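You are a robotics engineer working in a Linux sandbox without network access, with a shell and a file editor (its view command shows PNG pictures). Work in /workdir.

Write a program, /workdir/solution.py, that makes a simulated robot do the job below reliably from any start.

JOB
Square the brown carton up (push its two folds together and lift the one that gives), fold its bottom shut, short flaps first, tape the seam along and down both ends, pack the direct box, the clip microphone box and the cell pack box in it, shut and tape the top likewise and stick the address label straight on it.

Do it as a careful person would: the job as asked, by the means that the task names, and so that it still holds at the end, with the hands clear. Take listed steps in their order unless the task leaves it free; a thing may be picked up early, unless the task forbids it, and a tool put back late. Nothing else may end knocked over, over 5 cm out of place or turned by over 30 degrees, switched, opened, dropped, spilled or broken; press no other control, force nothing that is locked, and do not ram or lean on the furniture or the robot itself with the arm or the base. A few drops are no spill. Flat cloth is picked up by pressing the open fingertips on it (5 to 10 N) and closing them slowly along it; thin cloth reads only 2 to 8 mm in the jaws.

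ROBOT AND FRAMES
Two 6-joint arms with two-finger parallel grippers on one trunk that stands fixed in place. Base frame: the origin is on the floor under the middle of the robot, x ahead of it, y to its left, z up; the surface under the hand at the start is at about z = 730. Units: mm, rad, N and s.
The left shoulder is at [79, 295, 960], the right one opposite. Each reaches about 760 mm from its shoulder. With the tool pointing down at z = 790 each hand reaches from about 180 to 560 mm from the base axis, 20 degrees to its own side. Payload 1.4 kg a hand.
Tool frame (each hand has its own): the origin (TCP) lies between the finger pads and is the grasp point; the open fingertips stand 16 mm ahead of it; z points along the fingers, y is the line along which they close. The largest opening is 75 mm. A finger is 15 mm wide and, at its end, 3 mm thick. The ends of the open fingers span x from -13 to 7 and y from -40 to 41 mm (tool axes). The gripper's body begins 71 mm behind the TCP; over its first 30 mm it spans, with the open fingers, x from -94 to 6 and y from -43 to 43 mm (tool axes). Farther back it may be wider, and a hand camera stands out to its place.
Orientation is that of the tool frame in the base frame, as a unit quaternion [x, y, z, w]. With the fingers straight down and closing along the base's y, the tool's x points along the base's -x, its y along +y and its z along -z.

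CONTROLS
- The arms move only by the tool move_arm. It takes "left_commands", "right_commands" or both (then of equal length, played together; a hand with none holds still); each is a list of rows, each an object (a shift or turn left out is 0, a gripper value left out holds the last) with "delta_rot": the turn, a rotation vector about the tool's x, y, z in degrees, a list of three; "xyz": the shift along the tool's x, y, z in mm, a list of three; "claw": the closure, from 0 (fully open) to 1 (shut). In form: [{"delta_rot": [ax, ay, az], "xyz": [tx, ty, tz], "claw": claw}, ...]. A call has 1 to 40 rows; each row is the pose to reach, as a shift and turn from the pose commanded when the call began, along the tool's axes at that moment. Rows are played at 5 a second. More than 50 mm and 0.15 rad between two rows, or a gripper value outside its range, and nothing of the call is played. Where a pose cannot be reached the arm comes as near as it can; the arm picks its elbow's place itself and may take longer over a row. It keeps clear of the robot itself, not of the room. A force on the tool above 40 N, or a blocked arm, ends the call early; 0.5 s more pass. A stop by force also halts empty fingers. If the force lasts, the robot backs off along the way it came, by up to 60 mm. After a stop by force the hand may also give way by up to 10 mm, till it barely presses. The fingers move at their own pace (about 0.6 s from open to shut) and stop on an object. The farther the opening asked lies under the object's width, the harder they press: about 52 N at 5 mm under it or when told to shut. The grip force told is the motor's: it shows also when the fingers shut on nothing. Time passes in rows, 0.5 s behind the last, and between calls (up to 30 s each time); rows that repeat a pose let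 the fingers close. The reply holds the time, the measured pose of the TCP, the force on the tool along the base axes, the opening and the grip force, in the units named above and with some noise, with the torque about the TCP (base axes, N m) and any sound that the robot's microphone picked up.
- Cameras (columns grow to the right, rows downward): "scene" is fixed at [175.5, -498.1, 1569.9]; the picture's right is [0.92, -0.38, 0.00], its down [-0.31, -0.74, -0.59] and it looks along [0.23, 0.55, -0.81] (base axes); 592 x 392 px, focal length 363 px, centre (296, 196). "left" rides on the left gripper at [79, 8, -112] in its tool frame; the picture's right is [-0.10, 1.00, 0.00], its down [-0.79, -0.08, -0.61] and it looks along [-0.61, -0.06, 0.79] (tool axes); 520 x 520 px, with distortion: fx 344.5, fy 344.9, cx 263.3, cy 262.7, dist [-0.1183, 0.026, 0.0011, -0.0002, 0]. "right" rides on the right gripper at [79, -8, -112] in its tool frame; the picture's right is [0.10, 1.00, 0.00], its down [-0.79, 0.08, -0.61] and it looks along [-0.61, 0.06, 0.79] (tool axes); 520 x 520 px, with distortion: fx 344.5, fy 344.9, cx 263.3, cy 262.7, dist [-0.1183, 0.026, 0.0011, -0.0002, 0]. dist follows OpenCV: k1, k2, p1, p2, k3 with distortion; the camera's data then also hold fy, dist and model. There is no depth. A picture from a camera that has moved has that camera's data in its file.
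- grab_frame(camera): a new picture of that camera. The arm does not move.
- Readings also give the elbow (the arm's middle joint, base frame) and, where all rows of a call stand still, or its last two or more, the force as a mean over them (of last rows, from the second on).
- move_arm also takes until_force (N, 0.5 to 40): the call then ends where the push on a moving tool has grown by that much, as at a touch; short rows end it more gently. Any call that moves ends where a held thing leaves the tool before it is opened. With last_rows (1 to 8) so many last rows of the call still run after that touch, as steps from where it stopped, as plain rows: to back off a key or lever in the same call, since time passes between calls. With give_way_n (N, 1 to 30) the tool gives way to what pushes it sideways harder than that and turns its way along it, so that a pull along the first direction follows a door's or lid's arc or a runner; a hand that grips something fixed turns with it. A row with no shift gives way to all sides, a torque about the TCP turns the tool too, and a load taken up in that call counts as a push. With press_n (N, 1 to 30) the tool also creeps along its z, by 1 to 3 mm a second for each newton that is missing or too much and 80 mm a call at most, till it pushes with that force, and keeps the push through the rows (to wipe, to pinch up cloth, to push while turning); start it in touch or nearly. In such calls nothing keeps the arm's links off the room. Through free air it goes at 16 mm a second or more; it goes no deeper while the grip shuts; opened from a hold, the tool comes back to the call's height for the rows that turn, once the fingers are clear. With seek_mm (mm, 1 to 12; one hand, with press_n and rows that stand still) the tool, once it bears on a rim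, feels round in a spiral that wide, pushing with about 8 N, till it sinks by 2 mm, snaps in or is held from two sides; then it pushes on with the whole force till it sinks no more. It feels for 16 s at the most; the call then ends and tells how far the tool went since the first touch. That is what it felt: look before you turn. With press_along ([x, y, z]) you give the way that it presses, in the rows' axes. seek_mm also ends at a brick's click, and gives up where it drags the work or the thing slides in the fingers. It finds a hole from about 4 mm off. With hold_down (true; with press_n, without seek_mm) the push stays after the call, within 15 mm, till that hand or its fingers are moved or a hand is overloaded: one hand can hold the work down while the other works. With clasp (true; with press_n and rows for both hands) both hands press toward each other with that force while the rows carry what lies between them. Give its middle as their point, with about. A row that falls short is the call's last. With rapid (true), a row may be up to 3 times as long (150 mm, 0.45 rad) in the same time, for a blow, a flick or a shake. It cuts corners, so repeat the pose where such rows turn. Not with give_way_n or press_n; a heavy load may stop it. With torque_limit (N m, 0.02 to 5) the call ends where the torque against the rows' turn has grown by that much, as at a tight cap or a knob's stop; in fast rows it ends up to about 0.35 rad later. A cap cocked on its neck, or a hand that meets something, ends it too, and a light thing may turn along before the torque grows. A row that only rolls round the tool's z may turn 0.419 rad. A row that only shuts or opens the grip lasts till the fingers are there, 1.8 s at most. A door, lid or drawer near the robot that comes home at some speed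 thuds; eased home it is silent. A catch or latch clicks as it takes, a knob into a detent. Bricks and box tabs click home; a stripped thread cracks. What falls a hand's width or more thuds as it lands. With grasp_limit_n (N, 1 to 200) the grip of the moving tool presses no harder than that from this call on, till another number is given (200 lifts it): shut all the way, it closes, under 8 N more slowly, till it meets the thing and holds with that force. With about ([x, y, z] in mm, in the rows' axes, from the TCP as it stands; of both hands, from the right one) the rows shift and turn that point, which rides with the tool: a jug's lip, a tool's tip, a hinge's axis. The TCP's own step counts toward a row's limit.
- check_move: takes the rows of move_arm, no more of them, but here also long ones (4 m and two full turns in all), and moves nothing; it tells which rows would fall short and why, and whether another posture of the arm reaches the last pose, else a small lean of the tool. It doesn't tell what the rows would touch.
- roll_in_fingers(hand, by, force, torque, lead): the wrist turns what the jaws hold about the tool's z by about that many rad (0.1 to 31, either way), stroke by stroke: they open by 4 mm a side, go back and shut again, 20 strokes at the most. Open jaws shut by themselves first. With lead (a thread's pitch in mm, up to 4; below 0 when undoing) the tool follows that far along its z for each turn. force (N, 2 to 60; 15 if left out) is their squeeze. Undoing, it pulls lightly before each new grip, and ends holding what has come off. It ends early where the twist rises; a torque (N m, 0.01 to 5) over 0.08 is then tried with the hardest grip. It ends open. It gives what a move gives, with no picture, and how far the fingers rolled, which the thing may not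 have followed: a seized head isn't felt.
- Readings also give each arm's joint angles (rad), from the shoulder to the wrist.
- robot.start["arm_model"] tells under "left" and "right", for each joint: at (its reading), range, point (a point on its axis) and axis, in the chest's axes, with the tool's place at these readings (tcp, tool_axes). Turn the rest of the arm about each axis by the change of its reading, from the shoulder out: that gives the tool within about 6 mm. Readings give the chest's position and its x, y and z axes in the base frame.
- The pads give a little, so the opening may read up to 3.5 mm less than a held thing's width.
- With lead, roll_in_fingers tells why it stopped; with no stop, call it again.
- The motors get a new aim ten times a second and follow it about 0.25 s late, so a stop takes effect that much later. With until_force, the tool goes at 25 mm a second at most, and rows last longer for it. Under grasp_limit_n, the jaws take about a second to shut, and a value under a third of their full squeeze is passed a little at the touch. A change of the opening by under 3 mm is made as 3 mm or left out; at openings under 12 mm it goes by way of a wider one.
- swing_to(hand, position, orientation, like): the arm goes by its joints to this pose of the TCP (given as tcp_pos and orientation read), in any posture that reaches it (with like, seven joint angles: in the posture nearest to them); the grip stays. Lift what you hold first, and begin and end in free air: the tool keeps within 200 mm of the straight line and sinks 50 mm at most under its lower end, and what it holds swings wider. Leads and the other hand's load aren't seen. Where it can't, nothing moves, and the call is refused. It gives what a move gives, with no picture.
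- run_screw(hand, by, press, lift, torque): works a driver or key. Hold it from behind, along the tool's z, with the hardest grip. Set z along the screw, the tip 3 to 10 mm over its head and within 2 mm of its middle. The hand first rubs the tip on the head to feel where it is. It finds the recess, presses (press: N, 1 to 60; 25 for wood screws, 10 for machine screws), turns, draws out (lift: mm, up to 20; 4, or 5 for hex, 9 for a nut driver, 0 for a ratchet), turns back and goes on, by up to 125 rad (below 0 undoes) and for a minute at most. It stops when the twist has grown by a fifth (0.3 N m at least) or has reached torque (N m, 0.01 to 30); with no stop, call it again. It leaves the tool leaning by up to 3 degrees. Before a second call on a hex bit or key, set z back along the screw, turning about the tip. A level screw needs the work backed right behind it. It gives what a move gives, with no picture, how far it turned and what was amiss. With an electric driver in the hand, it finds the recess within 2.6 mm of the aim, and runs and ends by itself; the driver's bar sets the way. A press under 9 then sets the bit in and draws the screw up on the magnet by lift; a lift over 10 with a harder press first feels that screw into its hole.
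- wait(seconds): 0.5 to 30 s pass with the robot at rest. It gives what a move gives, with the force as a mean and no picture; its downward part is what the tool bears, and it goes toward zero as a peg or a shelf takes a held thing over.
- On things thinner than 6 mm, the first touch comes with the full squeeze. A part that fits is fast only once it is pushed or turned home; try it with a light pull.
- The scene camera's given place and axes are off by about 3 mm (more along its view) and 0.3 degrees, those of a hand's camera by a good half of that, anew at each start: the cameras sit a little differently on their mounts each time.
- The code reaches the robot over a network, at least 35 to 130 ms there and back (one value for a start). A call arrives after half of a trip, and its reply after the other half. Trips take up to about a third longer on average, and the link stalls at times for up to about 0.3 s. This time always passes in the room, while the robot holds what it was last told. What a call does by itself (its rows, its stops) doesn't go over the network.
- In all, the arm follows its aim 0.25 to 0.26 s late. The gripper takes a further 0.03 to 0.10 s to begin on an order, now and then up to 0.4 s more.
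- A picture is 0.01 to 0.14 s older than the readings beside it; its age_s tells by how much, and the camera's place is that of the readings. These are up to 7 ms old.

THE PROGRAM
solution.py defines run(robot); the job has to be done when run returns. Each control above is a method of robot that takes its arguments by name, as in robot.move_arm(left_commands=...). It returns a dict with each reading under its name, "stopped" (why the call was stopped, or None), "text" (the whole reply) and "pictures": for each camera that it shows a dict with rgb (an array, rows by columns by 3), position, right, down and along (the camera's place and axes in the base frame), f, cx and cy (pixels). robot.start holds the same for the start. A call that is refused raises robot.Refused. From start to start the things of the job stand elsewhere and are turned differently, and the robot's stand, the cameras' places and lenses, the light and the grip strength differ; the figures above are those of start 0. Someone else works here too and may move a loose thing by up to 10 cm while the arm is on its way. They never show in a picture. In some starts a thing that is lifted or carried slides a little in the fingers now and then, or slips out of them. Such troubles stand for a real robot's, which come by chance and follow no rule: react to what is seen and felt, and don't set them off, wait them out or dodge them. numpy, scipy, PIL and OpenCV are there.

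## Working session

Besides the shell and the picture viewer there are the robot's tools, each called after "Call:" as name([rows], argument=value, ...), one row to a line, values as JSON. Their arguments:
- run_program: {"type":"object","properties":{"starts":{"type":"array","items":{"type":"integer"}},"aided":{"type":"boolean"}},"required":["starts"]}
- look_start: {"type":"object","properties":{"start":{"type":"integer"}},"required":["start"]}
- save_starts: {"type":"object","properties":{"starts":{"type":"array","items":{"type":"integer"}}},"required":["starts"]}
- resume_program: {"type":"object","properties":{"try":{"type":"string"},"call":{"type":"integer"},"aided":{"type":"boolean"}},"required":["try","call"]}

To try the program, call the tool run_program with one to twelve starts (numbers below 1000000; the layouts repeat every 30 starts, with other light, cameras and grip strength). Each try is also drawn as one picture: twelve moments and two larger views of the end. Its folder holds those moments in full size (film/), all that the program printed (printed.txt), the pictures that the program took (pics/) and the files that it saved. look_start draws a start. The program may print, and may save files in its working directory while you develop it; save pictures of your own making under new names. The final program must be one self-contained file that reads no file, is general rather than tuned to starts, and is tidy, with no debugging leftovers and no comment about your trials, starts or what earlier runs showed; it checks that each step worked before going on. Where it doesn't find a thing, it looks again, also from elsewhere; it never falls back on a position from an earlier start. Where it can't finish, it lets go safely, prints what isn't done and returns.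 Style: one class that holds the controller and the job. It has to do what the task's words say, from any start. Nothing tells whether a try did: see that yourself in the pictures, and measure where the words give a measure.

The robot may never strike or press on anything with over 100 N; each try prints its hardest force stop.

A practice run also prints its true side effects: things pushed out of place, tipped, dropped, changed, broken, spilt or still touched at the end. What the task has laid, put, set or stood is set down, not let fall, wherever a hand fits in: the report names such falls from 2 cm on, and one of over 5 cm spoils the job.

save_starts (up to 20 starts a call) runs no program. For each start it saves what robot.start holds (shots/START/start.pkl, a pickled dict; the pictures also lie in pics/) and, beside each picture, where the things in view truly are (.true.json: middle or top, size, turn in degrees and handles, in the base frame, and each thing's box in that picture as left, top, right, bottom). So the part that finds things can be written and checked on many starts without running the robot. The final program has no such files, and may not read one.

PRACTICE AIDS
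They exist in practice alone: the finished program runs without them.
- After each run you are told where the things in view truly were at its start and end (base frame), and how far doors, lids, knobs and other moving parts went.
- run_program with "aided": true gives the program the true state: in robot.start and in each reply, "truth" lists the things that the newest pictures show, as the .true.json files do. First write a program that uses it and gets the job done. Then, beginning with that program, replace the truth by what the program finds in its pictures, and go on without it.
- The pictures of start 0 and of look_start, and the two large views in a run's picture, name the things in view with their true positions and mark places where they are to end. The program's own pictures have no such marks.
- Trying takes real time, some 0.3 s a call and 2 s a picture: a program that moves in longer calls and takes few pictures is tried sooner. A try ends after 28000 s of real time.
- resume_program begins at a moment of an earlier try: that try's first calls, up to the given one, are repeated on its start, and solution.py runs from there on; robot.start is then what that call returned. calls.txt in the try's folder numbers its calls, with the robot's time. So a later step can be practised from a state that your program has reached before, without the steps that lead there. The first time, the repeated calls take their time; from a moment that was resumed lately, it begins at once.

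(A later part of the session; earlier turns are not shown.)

```bash
cd /workdir; cat src/a_geometry.py src/a_poses.py
```

```text
"""Squares a flat carton up, shuts and tapes its bottom, packs three boxes, shuts, tapes and labels it.

Lengths are in mm, forces in N, joint angles in rad and all other angles in degrees. A pose is a pair of
a position and a rotation matrix in the base frame.
"""
import copy
import itertools
from contextlib import contextmanager
from types import SimpleNamespace

import cv2
import numpy as np
from scipy.sparse.csgraph import dijkstra
from scipy.spatial.transform import Rotation


# ---------------------------------------------------------------------------------------------- geometry

def vec(*values):
    return np.array(values, float)


def unit(v):
    return v / np.linalg.norm(v)


def sin(degrees):
    return np.sin(np.radians(degrees))


def cos(degrees):
    return np.cos(np.radians(degrees))


def wrap(degrees, period=360):
    return (degrees + period / 2) % period - period / 2


def bearing(v):
    return np.degrees(np.arctan2(v[1], v[0]))


def about(axis, degrees):
    """Rotation matrix about a coordinate axis, or a stack of them."""
    c, s = cos(degrees), sin(degrees)
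    i, j = (axis + 1) % 3, (axis + 2) % 3
    R = np.zeros(np.shape(c) + (3, 3))
    R[..., axis, axis] = 1
    R[..., i, i] = R[..., j, j] = c
    R[..., j, i], R[..., i, j] = s, -s
    return R


def rx(degrees):
    return about(0, degrees)


def ry(degrees):
    return about(1, degrees)


def rz(degrees):
    return about(2, degrees)


def turn(rotation_vector):
    return cv2.Rodrigues(np.asarray(rotation_vector, float))[0]


def turn_between(a, b):
    """Rotation vector, along the axes of a, that takes a to b."""
    return Rotation.from_matrix(a.T @ b).as_rotvec()


def angle_between(a, b):
    return np.degrees(np.linalg.norm(turn_between(a, b)))


def compose(a, b):
    return a[0] + a[1] @ b[0], a[1] @ b[1]


def invert(a):
    return -a[1].T @ a[0], a[1].T


def shifted(pose, by):
    return pose[0] + by, pose[1]


def blend(a, b, share):
    return a[0] + (b[0] - a[0]) * share, a[1] @ turn(turn_between(a[1], b[1]) * share)


def steps_between(a, b, step, angle):
    need = max(np.linalg.norm(a[0] - b[0]) / step, np.linalg.norm(turn_between(a[1], b[1])) / angle)
    return max(1, int(np.ceil(need - 1e-6)))


def tip_at(point, R, spot=(-1.5, 0, 16)):
    """Tool pose that puts a spot of the tool, by default the shut fingertips, at a point."""
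    return point - R @ vec(*spot), R


def beads(a, b, radius, count):
    """A row of balls (x, y, z, radius) from a to b."""
    return np.c_[np.linspace(a, b, count), np.full(count, radius)]


# ------------------------------------------------------------------------------------------------ robot

UP = vec(0, 0, 1)
DOWN = np.diag([-1.0, 1.0, -1.0])
TABLE = 730.0
HANDS = ('left', 'right')
SIDE = {'left': 1, 'right': -1}
OTHER = {'left': 'right', 'right': 'left'}
SHOULDER = {hand: vec(60, 300 * SIDE[hand], 960) for hand in HANDS}
WIDEST = 75.0
WRIST = vec(-44, 0, -166.3)
LOWER = vec(-2.58, -1.53, 0.36, -1.535, 0.2, -2.058)
UPPER = vec(3.01, 2.05, 3.05, 1.535, 2.94, 2.058)
STIFFNESS = vec(300, 300, 300, 13, 13.3, 10)
BENDING = vec(0, 1.3, 1.6, 3.7, 3.9, 6) / 1000
FLEX = 0.35
# Spread of what the readings miss: joint zeros, tilt and shift of the arm's foot, turn and shift of its camera.
ARM_SPREAD = np.r_[0.01, 0.01, 0.015, 0.05, 0.03, 0.03, 0.004, 0.01, 0.001, 14, 4, 4, [0.002] * 3, 1.2, 1.2, 2]
SCENE_SPREAD = np.r_[[0.004] * 3, 2, 2, 3]


def chain(hand, q):
    """Joint points, joint axes, TCP and tool axes of the nominal arm; q may be a stack of postures."""
    s = SIDE[hand]
    a = np.moveaxis(np.degrees(q), -1, 0)
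    yaw = rz(-s * a[0])
    upper = yaw @ ry(a[1])
    fore = upper @ ry(a[2] - 90)
    pitched = fore @ ry(a[3] - 90)
    swung = pitched @ rx(s * (a[4] - 90))
    R = swung @ rz(s * a[5]) @ DOWN
    shoulder = SHOULDER[hand] + yaw @ vec(20, 0, 0)
    elbow = shoulder + upper @ vec(0, 0, 264)
    knuckle = elbow + fore @ vec(245, 0, 60)
    wrist = knuckle + pitched @ vec(0, 0, -74)
    points = np.stack([SHOULDER[hand] + 0 * wrist, shoulder, elbow, knuckle, wrist, wrist], -2)
    axes = np.stack([-s * yaw[..., 2]] + [yaw[..., 1]] * 3 + [s * pitched[..., 0], s * swung[..., 2]], -2)
    return points, axes, wrist - R @ WRIST, R


def sag(hand, q):
    """How far the arm's own weight bends it at each joint, beyond what the motors read."""
    points, axes, p, R = chain(hand, q)
    masses = ((points[..., 2, :], 6, 2), (points[..., 3, :], 7, 3), (points[..., 4, :], 4, 5),
              (p + R @ vec(-5, 0, -72), 9, 6))
    lever = sum((centre[..., None, :] - points) * (weight * (np.arange(6) < joints))[:, None]
                for centre, weight, joints in masses) / 1000
    return BENDING * (axes[..., 1] * lever[..., 0] - axes[..., 0] * lever[..., 1])


def solve_arm(hand, p, R):
    """Joint angles of the nominal arm for a pose or a stack of poses; NaN beyond its reach."""
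    s = SIDE[hand]
    x, y, z = np.moveaxis(p + R @ WRIST - SHOULDER[hand], -1, 0)
    yaw = np.arctan2(y, x)
    M = rz(-np.degrees(yaw)) @ R @ DOWN
    swing = np.arcsin(np.clip(-M[..., 1, 2], -1, 1))
    pitch = np.arctan2(M[..., 0, 2], M[..., 2, 2])
    N = rx(-np.degrees(swing)) @ ry(-np.degrees(pitch)) @ M
    out, up = np.hypot(x, y) - 20 + 74 * np.sin(pitch), z + 74 * np.cos(pitch)
    fore = np.hypot(245, 60)
    cosine = (out ** 2 + up ** 2 - 264 ** 2 - fore ** 2) / (2 * 264 * fore)
    bend = np.arccos(np.where(np.abs(cosine) <= 1, cosine, np.nan))
    q2 = np.arctan2(out, up) - np.arctan2(fore * np.sin(bend), 264 + fore * cosine)
    q3 = bend + np.arctan2(60, 245)
    q4 = wrap(pitch + np.pi - q2 - q3, 2 * np.pi)
    return np.stack([-s * yaw, q2, q3, q4, np.pi / 2 + s * swing, s * np.arctan2(N[..., 1, 0], N[..., 0, 0])], -1)


def slack(q):
    """How far a posture, or each of a stack, is from the nearest joint limit; -1 beyond reach."""
    return np.nan_to_num(np.minimum(q - LOWER, UPPER - q).min(-1), nan=-1.0)


def hand_balls(hand, width):
    """Balls that cover the fingers, the gripper and its camera, in the tool frame."""
    balls = [beads((x, -24, -88), (x, 24, -88), 24, 2) for x in (-72, -44, -16)]
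    balls += [beads((-44, 0, -118), WRIST, 42, 3), beads((15, 0, -112), (50, 0, -112), 14, 2),
              [[79, 8 * SIDE[hand], -112, 22]]]
    for side, (along, count) in itertools.product((-1, 1), ((0, 2), (.12, 2), (.27, 3), (.5, 3), (.8, 3))):
        radius = max(3, 1.5 + 17 * along)
        y, z = side * (width / 2 + 1.5 + 17 * along), 13 - 81 * along
        balls.append(beads((6 - radius, y, z), (radius - 10 - 85 * along, y, z), radius, count))
    return np.vstack(balls)


# ----------------------------------------------------------------------------------------------- things

def part(centre, half, R=np.eye(3), sides=4):
    """A block, or with more sides a cylinder about its z."""
    return SimpleNamespace(centre=vec(*centre), half=vec(*half), R=R, sides=sides)


def corners(piece):
    angles = (np.arange(piece.sides) + 0.5) * 360 / piece.sides
    ring = np.c_[cos(angles), sin(angles)] * (np.sqrt(2) if piece.sides == 4 else 1.01)
    local = np.vstack([np.c_[ring, np.full(piece.sides, z)] for z in (-1, 1)])
    return piece.centre + (local * piece.half) @ piece.R.T


def lattice(piece, spacing, inset=0.0):
    """Points that fill a part evenly."""
    spans = np.maximum(piece.half - inset, 0)
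    local = np.array(list(itertools.product(*[np.linspace(-h, h, 1 + int(np.ceil(2 * h / spacing))) for h in spans])))
    if piece.sides > 4:
        local = local[np.linalg.norm(local[:, :2], axis=1) <= spans[0] * 1.05]
    return piece.centre + local @ piece.R.T


def gaps(balls, pieces):
    """Least distance between balls (..., n, 4) and parts, for each leading index."""
    R = np.array([piece.R for piece in pieces])
    centre = np.einsum('ki,kij->kj', [piece.centre for piece in pieces], R)
    local = (balls[..., :3] @ np.concatenate(R, 1)).reshape(balls.shape[:-1] + (-1, 3)) - centre
    beyond = np.abs(local) - np.array([piece.half for piece in pieces])
    outside = np.maximum(beyond, 0)
    distance = np.sqrt(np.einsum('...i,...i', outside, outside)) + np.minimum(beyond.max(-1), 0)
    return (distance.min(-1) - balls[..., 3]).min(-1)


def ball_gaps(a, b):
    """Least distance between two sets of balls, for each leading index."""
    square = ((a[..., :3] ** 2).sum(-1)[..., None] + (b[..., :3] ** 2).sum(-1)[..., None, :]
              - 2 * a[..., :3] @ np.swapaxes(b[..., :3], -1, -2))
    return (np.sqrt(np.maximum(square, 0)) - a[..., 3:] - b[..., None, :, 3]).min((-1, -2))


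BOXES = {'direct box': ('orange', vec(98, 47, 35)),
         'clip microphone box': ('purple', vec(109, 44, 32)),
         'cell pack box': ('green', vec(61, 51, 29))}
ROLLER = vec(141.5, -50.5, 0)
GUN = [part((38, 9, -0.5), (53, 53, 24), sides=20), part((-86.5, -18.5, 0), (17.5, 13, 62.5), ry(90), sides=8)]
GUN_NOSE = [part((95, -35, 0), (58, 27, 28))]
FEEDER = [part((0, 4, -0.5), (59.5, 55, 37))]
FEEDER_LIP = [part((0, -55, 35), (45, 4, 2)), part((0, -70, 30), (31, 16, 12))]
LABEL = [part((0, 0, 0), (28, 45, 0.3))]
LABEL_ON_FEEDER = vec(0, -38, 37.5)
LEAFLET = [part((0, 0, 0), (2, 210, 148), ry(27))]
LEAFLET_STAND = [part((20, 0, -8), (20, 228, 148), ry(27))]
PLATFORM = [part((-135, 0, 426), (300, 440, 426)), part((0, 0, 1200), (80, 70, 500))]
TABLE_TOP = part((700, 0, TABLE - 200), (900, 1500, 200))

# The carton's own x runs along its seams, y from its front to its back wall and z from its bottom to its top.
# Its shape is the angle between its walls, then the angles of its flaps: two short and two long at each end.
SHEAR, BOTTOM, TOP = 0, 1, 5
ON_ITS_FRONT = np.array([[0.0, 0, 1], [1, 0, 0], [0, 1, 0]])
LYING, INVERTED, LYING_AGAIN, UPRIGHT = range(4)


def carton_parts(shape):
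    across = vec(-cos(shape[SHEAR]), sin(shape[SHEAR]), 0)
    along = vec(1, 0, 0)
    walls = [(side * 100 * along, side * np.cross(across, UP), 70, 47) for side in (1, -1)]
    walls += [(side * 70 * across, side * vec(0, 1, 0), 102, 51) for side in (-1, 1)]
    pieces = []
    for index, (middle, out, length, height) in enumerate(walls):
        R = np.array([out, np.cross(UP, out), UP]).T
        pieces.append(part(middle + 2 * out, (2, length, height), R))
        for end, first in ((-1, BOTTOM), (1, TOP)):
            folded = R @ ry(-end * shape[first + index])
            hinge = middle + 2 * out + end * height * UP
            pieces.append(part(hinge + end * 35 * folded[:, 2], (2, length - 3, 35), folded))
    return pieces


def parts_of(thing, hidden=False):
    """The parts of a thing in the base frame; with hidden, also those that do not bear its colour."""
    pieces = thing.parts if thing.shape is None else carton_parts(thing.shape)
    return [part(thing.p + thing.R @ piece.centre, piece.half, thing.R @ piece.R, piece.sides)
            for piece in pieces + (thing.extra if hidden else [])]


def points_of(thing):
    return np.vstack([corners(piece) for piece in parts_of(thing)])


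def new_thing(name, colour, parts, height, shape=None, extra=()):
    return SimpleNamespace(name=name, colour=colour, parts=parts, extra=list(extra), shape=shape,
                           p=vec(0, 0, height), R=np.eye(3), match=0.0, doubt=np.inf,
                           holder=None, grip=None, girth=0.0, origin=None)


# ------------------------------------------------------------------------------------------- tool poses
# c is the carton's middle and Y its heading: x away from the robot, y along the seams to the left.

FOLD_SPOT = {'left': (0, -3, 16), 'right': (0, -30, 16)}
FOLD_LEAN = {'left': -33, 'right': 30}
FOLD_WIDTH = {'left': 0, 'right': 60}
# The height of each fingertip's edge when it sits in a fold, and when the finger rests on the table.
FOLD_HEIGHT = {'left': 2.3, 'right': 9.5}
FOLD_HEEL = {'left': 2.8, 'right': 1.0}
# How far ahead of its middle and how high the carton is clasped as it lies or stands, and the hands' pitch.
CLASP = {LYING: (0, 848, 10), INVERTED: (-44, 851, 62), LYING_AGAIN: (0, 848, 10), UPRIGHT: (-44, 800, 52)}
CLASP_LEAN = 44
LIFT = 32
LABEL_ASIDE = -36
STANDING = {INVERTED: TABLE + 121, UPRIGHT: TABLE + 53}
# Tool poses on the gun's handle: those that reach it as it lies, and the one that works with it.
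GUN_CARRY = [(vec(-72, -18.5, -2), ry(-pitch) @ DOWN) for pitch in (0, 10, 20, 30, 40, 50, -12)]
GUN_WORK = vec(-42, -18.5, -2), rz(180) @ DOWN
# Where each box goes in the carton, how far from its middle it is gripped, and how the hand leans there.
PACKING = {'direct box': ((-7, -3), 22, 0), 'clip microphone box': ((18, -37), 36, -8),
           'cell pack box': ((16, 60), -12, -9)}


def level(point, height):
    return vec(point[0], point[1], height)


def at_fold(hand, c, Y, out, height):
    """A leaning fingertip beside a fold of the flat carton."""
    point = level(c, TABLE + height) + Y @ vec(0, SIDE[hand] * (174 + out), 0)
    return tip_at(point, Y @ rx(FOLD_LEAN[hand]) @ DOWN, FOLD_SPOT[hand])


def in_notch(foot, Y, shear, up=0):
    """The right pad's corner in the notch on top of the wall that stands on foot, and that corner's place."""
    point = foot + Y @ vec(0, -140 * cos(shear) - 2, 140 * sin(shear) + up)
    return tip_at(point, Y @ rx(np.interp(shear, (100, 130), (30, 12))) @ DOWN, FOLD_SPOT['right']), point


def hinged_at(c, Y, foot, tipped):
    """The middle of the tube when it is tipped about its far lower edge, which is foot ahead of its middle."""
    return c + Y @ (np.eye(3) - ry(tipped)) @ vec(foot, 0, -74)


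def at_fork(c, Y, tipped, pitch, depth, low=0):
    """The right fingers around the upper near flap of the tube, whose edge is depth inside and low under them."""
    R = Y @ ry(90 - pitch) @ rz(25) @ ry(90) @ rz(-90)
    return c + Y @ ry(tipped) @ vec(-121, 0, 72) + R @ vec(0, -low, depth - 16), R


def astride(hand, point, Y, pitch, lean, out):
    """An open hand whose lower pad faces an end wall, level with a point of the carton's middle plane."""
    s = SIDE[hand]
    return tip_at(point + Y @ vec(0, s * (104 + out), 0), Y @ ry(-pitch) @ rx(-s * lean) @ DOWN, (-1.5, s * 37.5, 16))


def sideways(hand, lean, pitch):
    """Tool axes of a hand that reaches in from its own side with the camera underneath."""
    return ry(-pitch) @ rx(-SIDE[hand] * lean) @ rz(-90 * SIDE[hand]) @ DOWN


def on_short_flap(hand, c, Y, angle, radius=56, out=0):
    """Tool pose, point of touch and way of the push for shut fingers that fold a short flap in."""
    s = SIDE[hand]
    normal = Y @ vec(0, s * cos(angle), sin(angle))
    point = c + Y @ vec(0, s * (102 - radius * sin(angle)), 47 + radius * cos(angle)) + (2 + out) * normal
    R = Y @ sideways(hand, np.interp(angle, (0, 90, 135, 160), (52, 45, 36, 25)), 10)
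    return tip_at(point, R, (np.interp(angle, (35, 60), (-9, 6)), 0, 16)), point, -normal


def inside_short_flap(hand, c, Y, angle, radius=55, out=0):
    """The same for the outer pad of a hand that bends a short flap outward."""
    s = SIDE[hand]
    normal = Y @ vec(0, s * cos(angle), -sin(angle))
    point = c + Y @ vec(0, s * (102 + radius * sin(angle)), 47 + radius * cos(angle)) - (2 + out) * normal
    R = Y @ ry(-10) @ rx(-s * np.interp(angle, (0, 70), (8, 45))) @ DOWN
    return tip_at(point, R, (-1.5, -s * 25, 16)), point, normal


def on_long_flap(hand, c, Y, angle, radius=56, out=0):
    """The same for a long flap: the left hand has the far one, the right hand the near one."""
    s = SIDE[hand]
    normal = Y @ vec(s * cos(angle), 0, sin(angle))
    point = (c + Y @ vec(s * (72 - radius * sin(angle)), 8 + 4 * s, 51 + radius * cos(angle))
             + (2 + out + 5 * cos(angle)) * normal)
    R = Y @ sideways(hand, np.interp(angle, (0, 40), (58, 52)), 8)
    return tip_at(point, R, (6 * sin(angle), 0, 16)), point, -normal


def on_both_flaps(c, Y, angle, up=0):
    """Tool pose, point of touch and opening for the left hand with a finger on each long flap."""
    point = c + Y @ vec(0, 80, 51 + 52 * cos(angle) + 2 * sin(angle) + up)
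    return tip_at(point, Y @ sideways('left', 45, 0), (6, 0, 16)), point, 2 * (72 - 52 * sin(angle))


def over_the_gun(c, Y, up):
    """The left fingertips on the shut flaps, reaching over the gun at the carton's left end."""
    return tip_at(c + Y @ vec(10, -45, 54 + up), Y @ rz(-55) @ ry(-45) @ rz(45) @ DOWN)


def gun_at(c, Y, place, raised):
    """Pose of the gun with its roller at a place, counted from the middle of the carton's top."""
    R = Y @ rz(-90) @ rx(90) @ rz(-raised)
    return c + Y @ (place + 54 * UP) - R @ ROLLER, R


def box_grip(thing, yaw, pitch, offset, depth):
    """Tool pose in a box's frame, and the box's width between the pads."""
    half = thing.parts[0].half
    point = rz(yaw) @ vec(-offset, 0, half[2] - depth)
    return tip_at(point, rz(yaw) @ ry(-pitch) @ DOWN), 2 * half[1 if yaw % 180 == 0 else 0]


def opening_for(name, girth):
    return min(WIDEST, girth + (44 if name == 'gun' else 20))


def label_axes(pitch, skew, flip):
    """Axes of a tool that pinches a level label which stretches along -y from it."""
    return rx(-pitch) @ DOWN @ ry(skew) @ rz(180 * flip)


def flat_pushes():
    """Pushes on the flat carton's edges: the point, the way of the push, and how the carton moves in thirds."""
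    pushes = []
    for way, (across, along) in zip((0, 90, 180, 270), ((121, 171), (171, 121)) * 2):
        for lever, length in itertools.product(np.linspace(46 - along, along - 46, 7), (18, 40, 75, 130)):
            bend = -lever / 111 ** 2 + 1e-9
            angles = bend * length * np.arange(4) / 3
            if abs(angles[-1]) < 0.8:
                track = np.c_[np.sin(angles), 1 - np.cos(angles), 0 * angles] / bend @ rz(way).T
                pushes.append((rz(way) @ vec(-across, lever, 0), way, track, np.degrees(angles)))
    return [np.array(column) for column in zip(*pushes)]
```

```bash
cd /workdir; cat src/b_motion.py src/h_pack.py
```

```text
class Packer:
    """The controller and the job."""

    def __init__(self, robot):
        self.robot = robot
        self.reply = robot.start
        self.random = np.random.default_rng(0)
        self.error = {hand: np.zeros(len(ARM_SPREAD)) for hand in HANDS}
        self.error['scene'] = np.zeros(len(SCENE_SPREAD))
        self.aim = {hand: self.joints(hand) for hand in HANDS}
        self.width = {hand: WIDEST for hand in HANDS}
        self.mounts = {hand: self.mount(hand) for hand in HANDS}
        self.busy = ()
        self.things = {}
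        self.unseen = [part((700, 0, TABLE), (540, 900, 105)), part((900, 0, TABLE), (300, 900, 290))]
        self.sounds = []
        self.table = None
        self.turns = LYING
        self.stations = {}
        self.homes = {}
        self.gun_worth = 20
        self.trim = np.zeros(3)
        self.mislaid = set()
        self.taped = []
        self.packed = []
        self.labelled = False

    # ------------------------------------------------------------------------------------ true kinematics

    def joints(self, hand):
        return np.delete(np.array(self.reply[hand + '_joint angles'], float), 2)

    def foot(self, hand):
        """Pose that takes the nominal arm to where it really stands."""
        error, pivot = self.error[hand], SHOULDER[hand] - 40 * UP
        R = turn(error[6:9])
        return pivot - R @ pivot + error[9:12], R

    def forward(self, hand, q):
        """True joint points, TCP and tool axes at these joint readings."""
        points, _, p, R = chain(hand, q + self.error[hand][:6] + sag(hand, q))
        shift, tilt = self.foot(hand)
        return points @ tilt.T + shift, p @ tilt.T + shift, tilt @ R

    def inverse(self, hand, pose):
        """Joint readings at which the tool truly has this pose."""
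        shift, tilt = self.foot(hand)
        q = solve_arm(hand, (pose[0] - shift) @ tilt, tilt.T @ pose[1]) - self.error[hand][:6]
        return q - sag(hand, q)

    def pose(self, hand):
        return self.forward(hand, self.joints(hand))[1:]

    def aimed(self, hand):
        return self.forward(hand, self.aim[hand])[1:]

    def spot(self, hand, spot=(-1.5, 0, 16)):
        p, R = self.pose(hand)
        return p + R @ vec(*spot)

    def pushing(self, hand, pose, *loads):
        """The aim at which the soft arm rests at a pose while it exerts (point, force) loads."""
        q = self.inverse(hand, pose)
        if np.isnan(q).any():
            return pose
        points, axes, p, _ = chain(hand, q)
        torque = sum((axes * np.cross(point + p - pose[0] - points, force)).sum(1) for point, force in loads)
        return self.forward(hand, q + torque / 1000 / STIFFNESS)[1:]

    # ------------------------------------------------------------------------------------------ clearance

    def load(self, hand):
        return next((thing for thing in self.things.values() if thing.holder == hand), None)

    def load_balls(self, thing, grip):
        """Balls that fill a thing which has this pose in the tool frame."""
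        inside = copy.copy(thing)
        inside.p, inside.R = grip
        balls = []
        for piece in parts_of(inside, hidden=True):
            radius = max(piece.half.min(), 8)
            points = lattice(piece, max(1.2 * radius, 25), radius)
            balls.append(np.c_[points, np.full(len(points), radius)])
        return np.vstack(balls)

    def balls(self, hand, q, width=None, load=True):
        """Balls that cover an arm at a posture, or at each of a stack; load may be a (thing, grip) pair."""
        points, p, R = self.forward(hand, q)
        local = hand_balls(hand, self.width[hand] if width is None else width)
        if load is True:
            load = self.load(hand) and (self.load(hand), self.load(hand).grip)
        if load:
            local = np.vstack([local, self.load_balls(*load)])
        links = [(0, 0, 50), (1, .25, 42), (1, .5, 42), (1, .75, 42), (2, 0, 46), (2, .2, 44), (2, .4, 44),
                 (2, .6, 42), (2, .8, 40), (3, 0, 40), (3, .5, 40)]
        arm = np.stack([points[..., k, :] * (1 - t) + points[..., k + 1, :] * t for k, t, _ in links], -2)
        centres = np.concatenate([arm, p[..., None, :] + local[:, :3] @ np.swapaxes(R, -1, -2)], -2)
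        radii = np.r_[[radius for _, _, radius in links], local[:, 3]]
        return np.concatenate([centres, np.broadcast_to(radii[:, None], centres.shape[:-1] + (1,))], -1)

    def obstacles(self, skip=()):
        """The parts of all that stands around, but for the named things."""
        pieces = PLATFORM + self.unseen + ([] if 'table' in skip else [TABLE_TOP])
        for thing in self.things.values():
            if thing.name not in skip and not thing.holder:
                pieces = pieces + parts_of(thing, hidden=True)
        return pieces

    def clearance(self, hand, q, skip=(), width=None, load=True):
        """Distance of an arm from the room, the things and its own foot."""
        balls = self.balls(hand, q, width, load)
        foot = beads(SHOULDER[hand] - 150 * UP, SHOULDER[hand], 62, 4)
        gap = np.minimum(gaps(balls, self.obstacles(skip)), ball_gaps(balls[..., 9:, :], foot))
        return np.minimum(gap, ball_gaps(balls[..., 11:, :], balls[..., 1:5, :]))

    def apart(self, hand, q, width=None):
        """Distance of an arm from the other one."""
        return ball_gaps(self.balls(hand, q, width), self.balls(OTHER[hand], self.aim[OTHER[hand]]))

    def route(self, hand, goal, width=None, room=22):
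        """Postures that lead to a goal through free air, by a lazily checked road map; None if there are none."""
        ends = np.array([self.aim[hand], goal])
        weight = vec(400, 400, 350, 220, 200, 130)

        def margins(q):
            return np.c_[self.clearance(hand, q, width=width), self.apart(hand, q, width) - 2 * room]

        tight = np.minimum(margins(ends), room) - 2

        def free(q):
            away = np.linalg.norm((q[:, None] - ends) * weight, axis=-1)
            wrist = self.forward(hand, q)[0][:, 4] - SHOULDER[hand]
            ahead = (rz(SIDE[hand] * np.degrees(q[:, 0])) @ wrist[..., None])[:, 0, 0]
            need = np.minimum((tight + 0.08 * away[..., None]).min(1), room)
            return (margins(q) >= need).all(1) & (ahead > 70)

        def passable(a, b):
            return free(np.linspace(a, b, 3 + int(np.linalg.norm((a - b) * weight) / 14))[1:-1]).all()

        if passable(*ends):
            return [goal]
        _, p, R = self.forward(hand, ends)
        nodes, known = ends, {(0, 1): False}
        for spread in (0.2, 0.4, 0.7):
            lifts = [self.inverse(hand, (p + up * UP - back * R[..., 2], R))
                     for up, back in self.random.uniform(0, 400 * spread, (12, 2)) * (1, 0.6)]
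            line = np.linspace(*ends, 60) + self.random.normal(0, spread, (60, 6)) - vec(0, spread / 2, 0, 0, 0, 0)
            fresh = np.vstack(lifts + [line])
            fresh = fresh[slack(fresh) > 0.03]
            nodes = np.vstack([nodes, fresh[free(fresh)]]) if len(fresh) else nodes
            cost = np.linalg.norm((nodes[:, None] - nodes) * weight, axis=-1) + 60
            for _ in range(120):
                for (i, j), good in known.items():
                    cost[i, j] = cost[j, i] = cost[i, j] if good else np.inf
                before = dijkstra(cost, indices=0, return_predecessors=True)[1]
                if before[1] < 0:
                    break
                way = [1]
                while way[0]:
                    way.insert(0, before[way[0]])
                for edge in map(tuple, np.sort(np.c_[way[:-1], way[1:]])):
                    if edge not in known:
                        known[edge] = passable(*nodes[list(edge)])
                    if not known[edge]:
                        break
                else:
                    return list(nodes[way[1:]])
        return None

    # --------------------------------------------------------------------------------------------- moving

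    def call(self, control, **arguments):
        self.reply = getattr(self.robot, control)(**arguments)
        self.sounds.append(str(self.reply.get('heard') or ''))
        for thing in self.things.values():
            if thing.holder:
                thing.p, thing.R = compose(self.pose(thing.holder), thing.grip)
        return self.reply

    def anchor(self, hand):
        """Makes the arm's aim known again, by aiming it at where it is."""
        self.aim[hand] = np.clip(self.joints(hand), LOWER, UPPER)
        _, _, p, R = chain(hand, self.aim[hand])
        try:
            self.call('swing_to', hand=hand, position=p.tolist(),
                      orientation=Rotation.from_matrix(R).as_quat().tolist(), like=self.reply[hand + '_joint angles'])
        except self.robot.Refused:
            self.aim[hand] = self.joints(hand)

    def play(self, postures, width=None, hold=0, **options):
        """Plays equally long lists of postures; a width is one opening or one for each posture."""
        count = len(next(iter(postures.values())))
        width = {hand: np.broadcast_to(opening, count) for hand, opening in (width or {}).items()}
        rows, last = [], dict(self.aim)
        for k in list(range(count)) + [count - 1] * hold:
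            pieces = 1
            while True:
                cut = {hand: np.linspace(last[hand], postures[hand][k], pieces + 1) for hand in postures}
                poses = [list(zip(*chain(hand, cut[hand])[2:])) for hand in cut]
                if all(steps_between(a, b, 45, 0.14) == 1 for line in poses for a, b in zip(line, line[1:])):
                    break
                pieces += 1
            rows += [(k, {hand: cut[hand][i + 1] for hand in cut}) for i in range(pieces)]
            last = rows[-1][1]
        for first in range(0, len(rows), 40):
            batch, commands = rows[first:first + 40], {}
            for hand in postures:
                origin = invert(chain(hand, self.aim[hand])[2:])
                commands[hand + '_commands'] = []
                for k, posture in batch:
                    p, R = compose(origin, chain(hand, posture[hand])[2:])
                    row = {'xyz': p.tolist(), 'delta_rot': np.degrees(turn_between(np.eye(3), R)).tolist()}
                    if hand in width:
                        self.width[hand] = float(np.clip(width[hand][k], 0, WIDEST))
                        row['claw'] = 1 - self.width[hand] / WIDEST
                    commands[hand + '_commands'].append(row)
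            stopped = self.call('move_arm', **commands, **options)['stopped']
            self.aim.update(batch[-1][1])
            if stopped:
                for hand in HANDS:
                    self.anchor(hand)
                raise RuntimeError(f'a move was stopped: {stopped}')

    def posture(self, hand, pose):
        q = self.inverse(hand, pose)
        if slack(q) < -0.12:
            raise RuntimeError(f'the {hand} hand cannot reach {pose[0].round()}')
        return np.clip(q, LOWER, UPPER)

    def move(self, paths, step=25, width=None, **options):
        """Moves one hand or both along straight lines to a pose, or through equally long lists of poses."""
        paths = {hand: [self.aimed(hand)] + (path if isinstance(path, list) else [path])
                 for hand, path in paths.items()}
        postures, counts = {hand: [] for hand in paths}, []
        for leg in range(len(next(iter(paths.values()))) - 1):
            counts.append(max(steps_between(path[leg], path[leg + 1], step, 0.11) for path in paths.values()))
            for hand, path in paths.items():
                postures[hand] += [self.posture(hand, blend(path[leg], path[leg + 1], (k + 1) / counts[-1]))
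                                   for k in range(counts[-1])]
        width = {hand: np.repeat(np.broadcast_to(opening, len(counts)), counts)
                 for hand, opening in (width or {}).items()}
        self.play(postures, width, **options)

    def move_both(self, pose_of, *stages, **options):
        """Moves both hands through the poses that a function gives for a hand and each stage's arguments."""
        self.move({hand: [pose_of(hand, *stage) for stage in stages] for hand in HANDS}, **options)

    def grip(self, hand, width, **options):
        self.play({hand: [self.aim[hand]] * 3}, {hand: width}, **options)

    def travel(self, hand, goal, width=None, hold=1):
        """Takes an arm through free air to a pose or a posture, sending the other arm aside if need be."""
        goal = self.posture(hand, goal) if isinstance(goal, tuple) else goal
        other, widest = OTHER[hand], max(self.width[hand], width or 0)
        for room in (22, 22, 8):
            clear = self.clearance(hand, goal, width=widest) > -8 and self.apart(hand, goal, widest) > 0
            way = self.route(hand, goal, widest, room) if clear or room < 22 else None
            if way and self.follow(hand, way, width, hold):
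                return
            if other not in self.busy and not self.at_rest(other):
                self.follow(other, self.route(other, self.resting(other)) or [self.aim[other]])
        raise RuntimeError(f'the {hand} arm finds no free way')

    def follow(self, hand, way, width=None, hold=1):
        """Leads an arm through some postures; tells whether it has arrived."""
        postures = [q for q in way for _ in range(2)][:-1]
        self.play({hand: postures}, None if width is None else {hand: width}, hold)
        arrived = np.abs(self.joints(hand) - self.aim[hand]).max() < (0.2 if self.load(hand) else 0.07)
        if not arrived or any('out of reach' in key for key in self.reply):
            self.anchor(hand)
            if arrived:
                self.play({hand: way[-1:]}, hold=hold)
        return arrived

    def resting(self, hand):
        s = SIDE[hand]
        return self.inverse(hand, (vec(200, 500 * s, 1060), rz(52 * s) @ ry(-25) @ DOWN))

    def at_rest(self, hand):
        return np.abs(self.aim[hand] - self.resting(hand)).max() < 0.01

    def rest(self, *hands):
        for hand in hands:
            if not self.at_rest(hand):
                self.travel(hand, self.resting(hand))

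    @contextmanager
    def keeping(self, *hands):
        """Within this, these hands are not sent out of the other one's way."""
        self.busy = hands
        try:
            yield
        finally:
            self.busy = ()

    def back_off(self, hand):
        """Takes a hand straight away from what it is close to, by the way that gains the most room."""
        (p, R), plans = self.pose(hand), []
        if self.clearance(hand, self.joints(hand)) > 12:
            return
        for back, up, aside, pitch in itertools.product((0, 1), (0, 1, 2), (0, 1), (0, 15)):
            way = -back * R[:, 2] + up * UP + aside * vec(0, SIDE[hand], 0)
            if way.any():
                poses = [(p + 70 * share * unit(way), ry(-pitch * share) @ R) for share in (0.2, 0.5, 1)]
                plans.append((np.minimum(self.ease(hand, poses, None, load=True), 15).sum() + back, poses[-1]))
        self.move({hand: max(plans, key=lambda plan: plan[0])[1]}, step=12, hold=1)

    def settle(self, hand, pose, within=1.5):
        """Leans the aim against sag and friction till the tool is at a pose; gives the shift that took."""
        for _ in range(3):
            miss = pose[0] + 16 * pose[1][:, 2] - self.spot(hand, (0, 0, 16))
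            if np.linalg.norm(miss) < within:
                break
            self.move({hand: shifted(self.aimed(hand), np.clip(0.8 * miss, -8, 8))}, hold=1)
        return self.aimed(hand)[0] - pose[0]

    def feel(self, hand, direction, spot, limit):
        """Creeps along a direction till a spot of the tool stops following; gives that spot's place."""
        places = [self.spot(hand, spot)]
        for _ in range(int(limit / 2)):
            self.move({hand: shifted(self.aimed(hand), 2 * direction)}, hold=1)
            places.append(self.spot(hand, spot))
            if len(places) > 3 and (places[-1] - places[-3]) @ direction < 1.6:
                return places[-2]
        raise RuntimeError(f'the {hand} hand feels nothing where it should')

    def dwell(self, seconds):
        self.call('wait', seconds=seconds)

    def heard(self, sound, since):
        return any(sound in heard for heard in self.sounds[since:])

    # ---------------------------------------------------------------------------------------------- packing

    def in_carton(self, name):
        """Whether the left hand's camera sees a box's colour in the open carton."""
        c, Y = self.frame()
        self.travel('left', shifted(self.packing_pose('direct box', c, Y, 185)[0], 20 * UP), hold=2)
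        view = self.picture('left')
        opening = np.zeros_like(view.hidden)
        paint(opening, view, corners(part(c + 47 * UP, (66, 96, 1), Y)))
        shown = tint(view, self.things[name].colour)[0][opening > view.hidden]
        return shown.mean() > 0.02

    def pack_box(self, name):
        box = self.things[name]
        grips, girth = self.packing_grips(box), 2 * box.parts[0].half[1]
        if self.grip_ease('left', box, grips, girth + 20).argmax():
            box.R = box.R @ rz(180)
        box = self.take('left', name, grips[0], girth, 18)

        def at(up):
            pose, place = self.packing_pose(name, *self.frame(), up)
            return place[0] - pose[1] @ box.grip[0], pose[1]

        self.approach('carton', lambda: {'left': self.bearing_load('left', at(185))}, {})
        self.check_grip('left')
        self.move({'left': [self.bearing_load('left', at(up)) for up in (140, 95)]})
        self.move({'left': self.bearing_load('left', at(14))}, step=15, hold=2)
        self.move({'left': at(6)}, step=5, hold=1)
        self.grip('left', girth + 6)
        self.packed.append(name)
        box.holder = None
        box.p, box.R = self.packing_pose(name, *self.frame(), 0)[1][0], self.frame()[1] @ rz(90)
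        self.move({'left': at(35)}, step=15)
        if name == 'direct box':
            self.nudge(box)
        self.move({'left': [at(up) for up in (95, 140, 185)]}, hold=1)

    def nudge(self, box):
        """Pushes the first box against the near wall of the carton."""
        c, Y = self.frame()

        def at(x, up, lean):
            return tip_at(c + Y @ vec(x, -5, up - 45), Y @ ry(lean) @ rx(-3) @ rz(-90) @ DOWN)

        self.grip('left', 0)
        self.move({'left': [at(28, 52, -10), at(28, 25, -10), at(-17, 25, 6)]}, step=10, hold=1)
        self.move({'left': at(0, 50, 0)}, step=15)
        box.p = level(c + Y @ vec(-44, PACKING[box.name][0][1], 0), box.p[2])

    def pack(self):
        if not self.packed and self.things['carton'].shape[TOP:TOP + 2].min() > -15:
            self.review()
            self.park_boxes()
            self.bring('pack')
        if self.things['carton'].shape[TOP:TOP + 2].max() > -15:
            self.bend_flaps_out()
        for name in BOXES:
            if name not in self.packed:
                self.pack_box(name)

    # -------------------------------------------------------------------------------------------- labelling

    def label_pick(self, hold, depth, up):
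        """The left tool's pose with its fingertips so far in from the free end of the label on the feeder."""
        feeder = self.things['feeder']
        end = LABEL_ON_FEEDER - vec(0, LABEL[0].half[1] - depth, -up)
        return tip_at(feeder.p + feeder.R @ end, feeder.R @ rz(180) @ label_axes(*hold))

    def label_lay(self, hold, y, up):
        c, Y = self.frame()
        return tip_at(c + Y @ vec(LABEL_ASIDE, y, 53 + up), Y @ label_axes(60, *hold[1:]))

    def label_hold(self):
        """The ease of the best way to pinch the label, and its pitch, skew and flip."""
        plans = []
        for hold in itertools.product((72, 80, 64, 56), range(-45, 46, 15), (0, 1)):
            pick = self.ease('left', [self.label_pick(hold, *at) for at in ((-25, 20), (13, 0), (-10, 80))], 26, ['feeder'])
            lay = self.ease('left', [self.label_lay(hold, *at) for at in ((31, 12), (30, 90), (80, 40))], 10, ['carton', *BOXES])
            ease = min(pick.min(), lay.min())
            plans.append((min(ease, 15) - 0.06 * abs(hold[1]) - 0.15 * abs(hold[0] - 72), ease, hold))
        return max(plans)[1:]

    def dab(self, y, force, up=0):
        """The right hand's aim for pressing on the label."""
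        c, Y = self.frame()
        point = c + Y @ vec(LABEL_ASIDE, y, 53 + up)
        return self.pushing('right', tip_at(point, Y @ ry(-10) @ rx(30) @ DOWN), (point, -force * UP))

    def label(self):
        """Takes the label by its free end, lays it along the seam and presses it on."""
        self.rest('right')
        hold = self.label_hold()[1]
        self.approach('feeder', lambda: {'left': self.label_pick(hold, -30, 25)}, {'left': 26})
        self.move({'left': self.label_pick(hold, -15, 0)}, hold=1)
        lead = self.settle('left', self.label_pick(hold, -15, 0))
        self.move({'left': shifted(self.label_pick(hold, 13, 0), lead)}, step=6, hold=2)
        self.grip('left', 0, grasp_limit_n=200)
        self.move({'left': [self.label_pick(hold, *at) for at in ((13, 15), (10, 45), (0, 70), (-10, 100))]}, step=5)
        label = self.things['label'] = new_thing('label', 'pale', LABEL, 0)
        label.holder, label.grip = 'left', compose(invert(tip_at(np.zeros(3), label_axes(90, *hold[1:]))), (vec(0, -32, 0), np.eye(3)))
        self.approach('carton', lambda: {'left': self.label_lay(hold, 30, 90)}, {})
        self.move({'left': self.label_lay(hold, 31, 60)}, hold=1)
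        lead = self.settle('left', self.label_lay(hold, 31, 60))
        self.move({'left': shifted(self.label_lay(hold, 31, 12), lead)}, step=5, hold=1)
        del self.things['label']
        with self.keeping('left'):
            self.travel('right', self.dab(-60, 0, 60), 0)
        self.move({'right': self.dab(-25, 0, 12)})
        self.move({'right': self.dab(-25, 5)}, step=4, hold=2)
        self.move({'left': shifted(self.label_lay(hold, 31, 14), lead)}, width={'left': 10}, hold=3)
        self.move({'left': [shifted(self.label_lay(hold, *at), lead) for at in ((42, 14), (70, 20), (90, 60))]}, step=5)
        self.labelled = True
        with self.keeping('right'):
            self.rest('left')
        self.move({'right': self.dab(-25, 0, 20)}, step=10)
        for y in (0, 20, 38):
            self.move({'right': self.dab(y, 0, 20)})
            self.move({'right': self.dab(y, 5)}, step=5, hold=2)
            self.move({'right': self.dab(y, 0, 20)}, step=10)
        self.rest('right')
```

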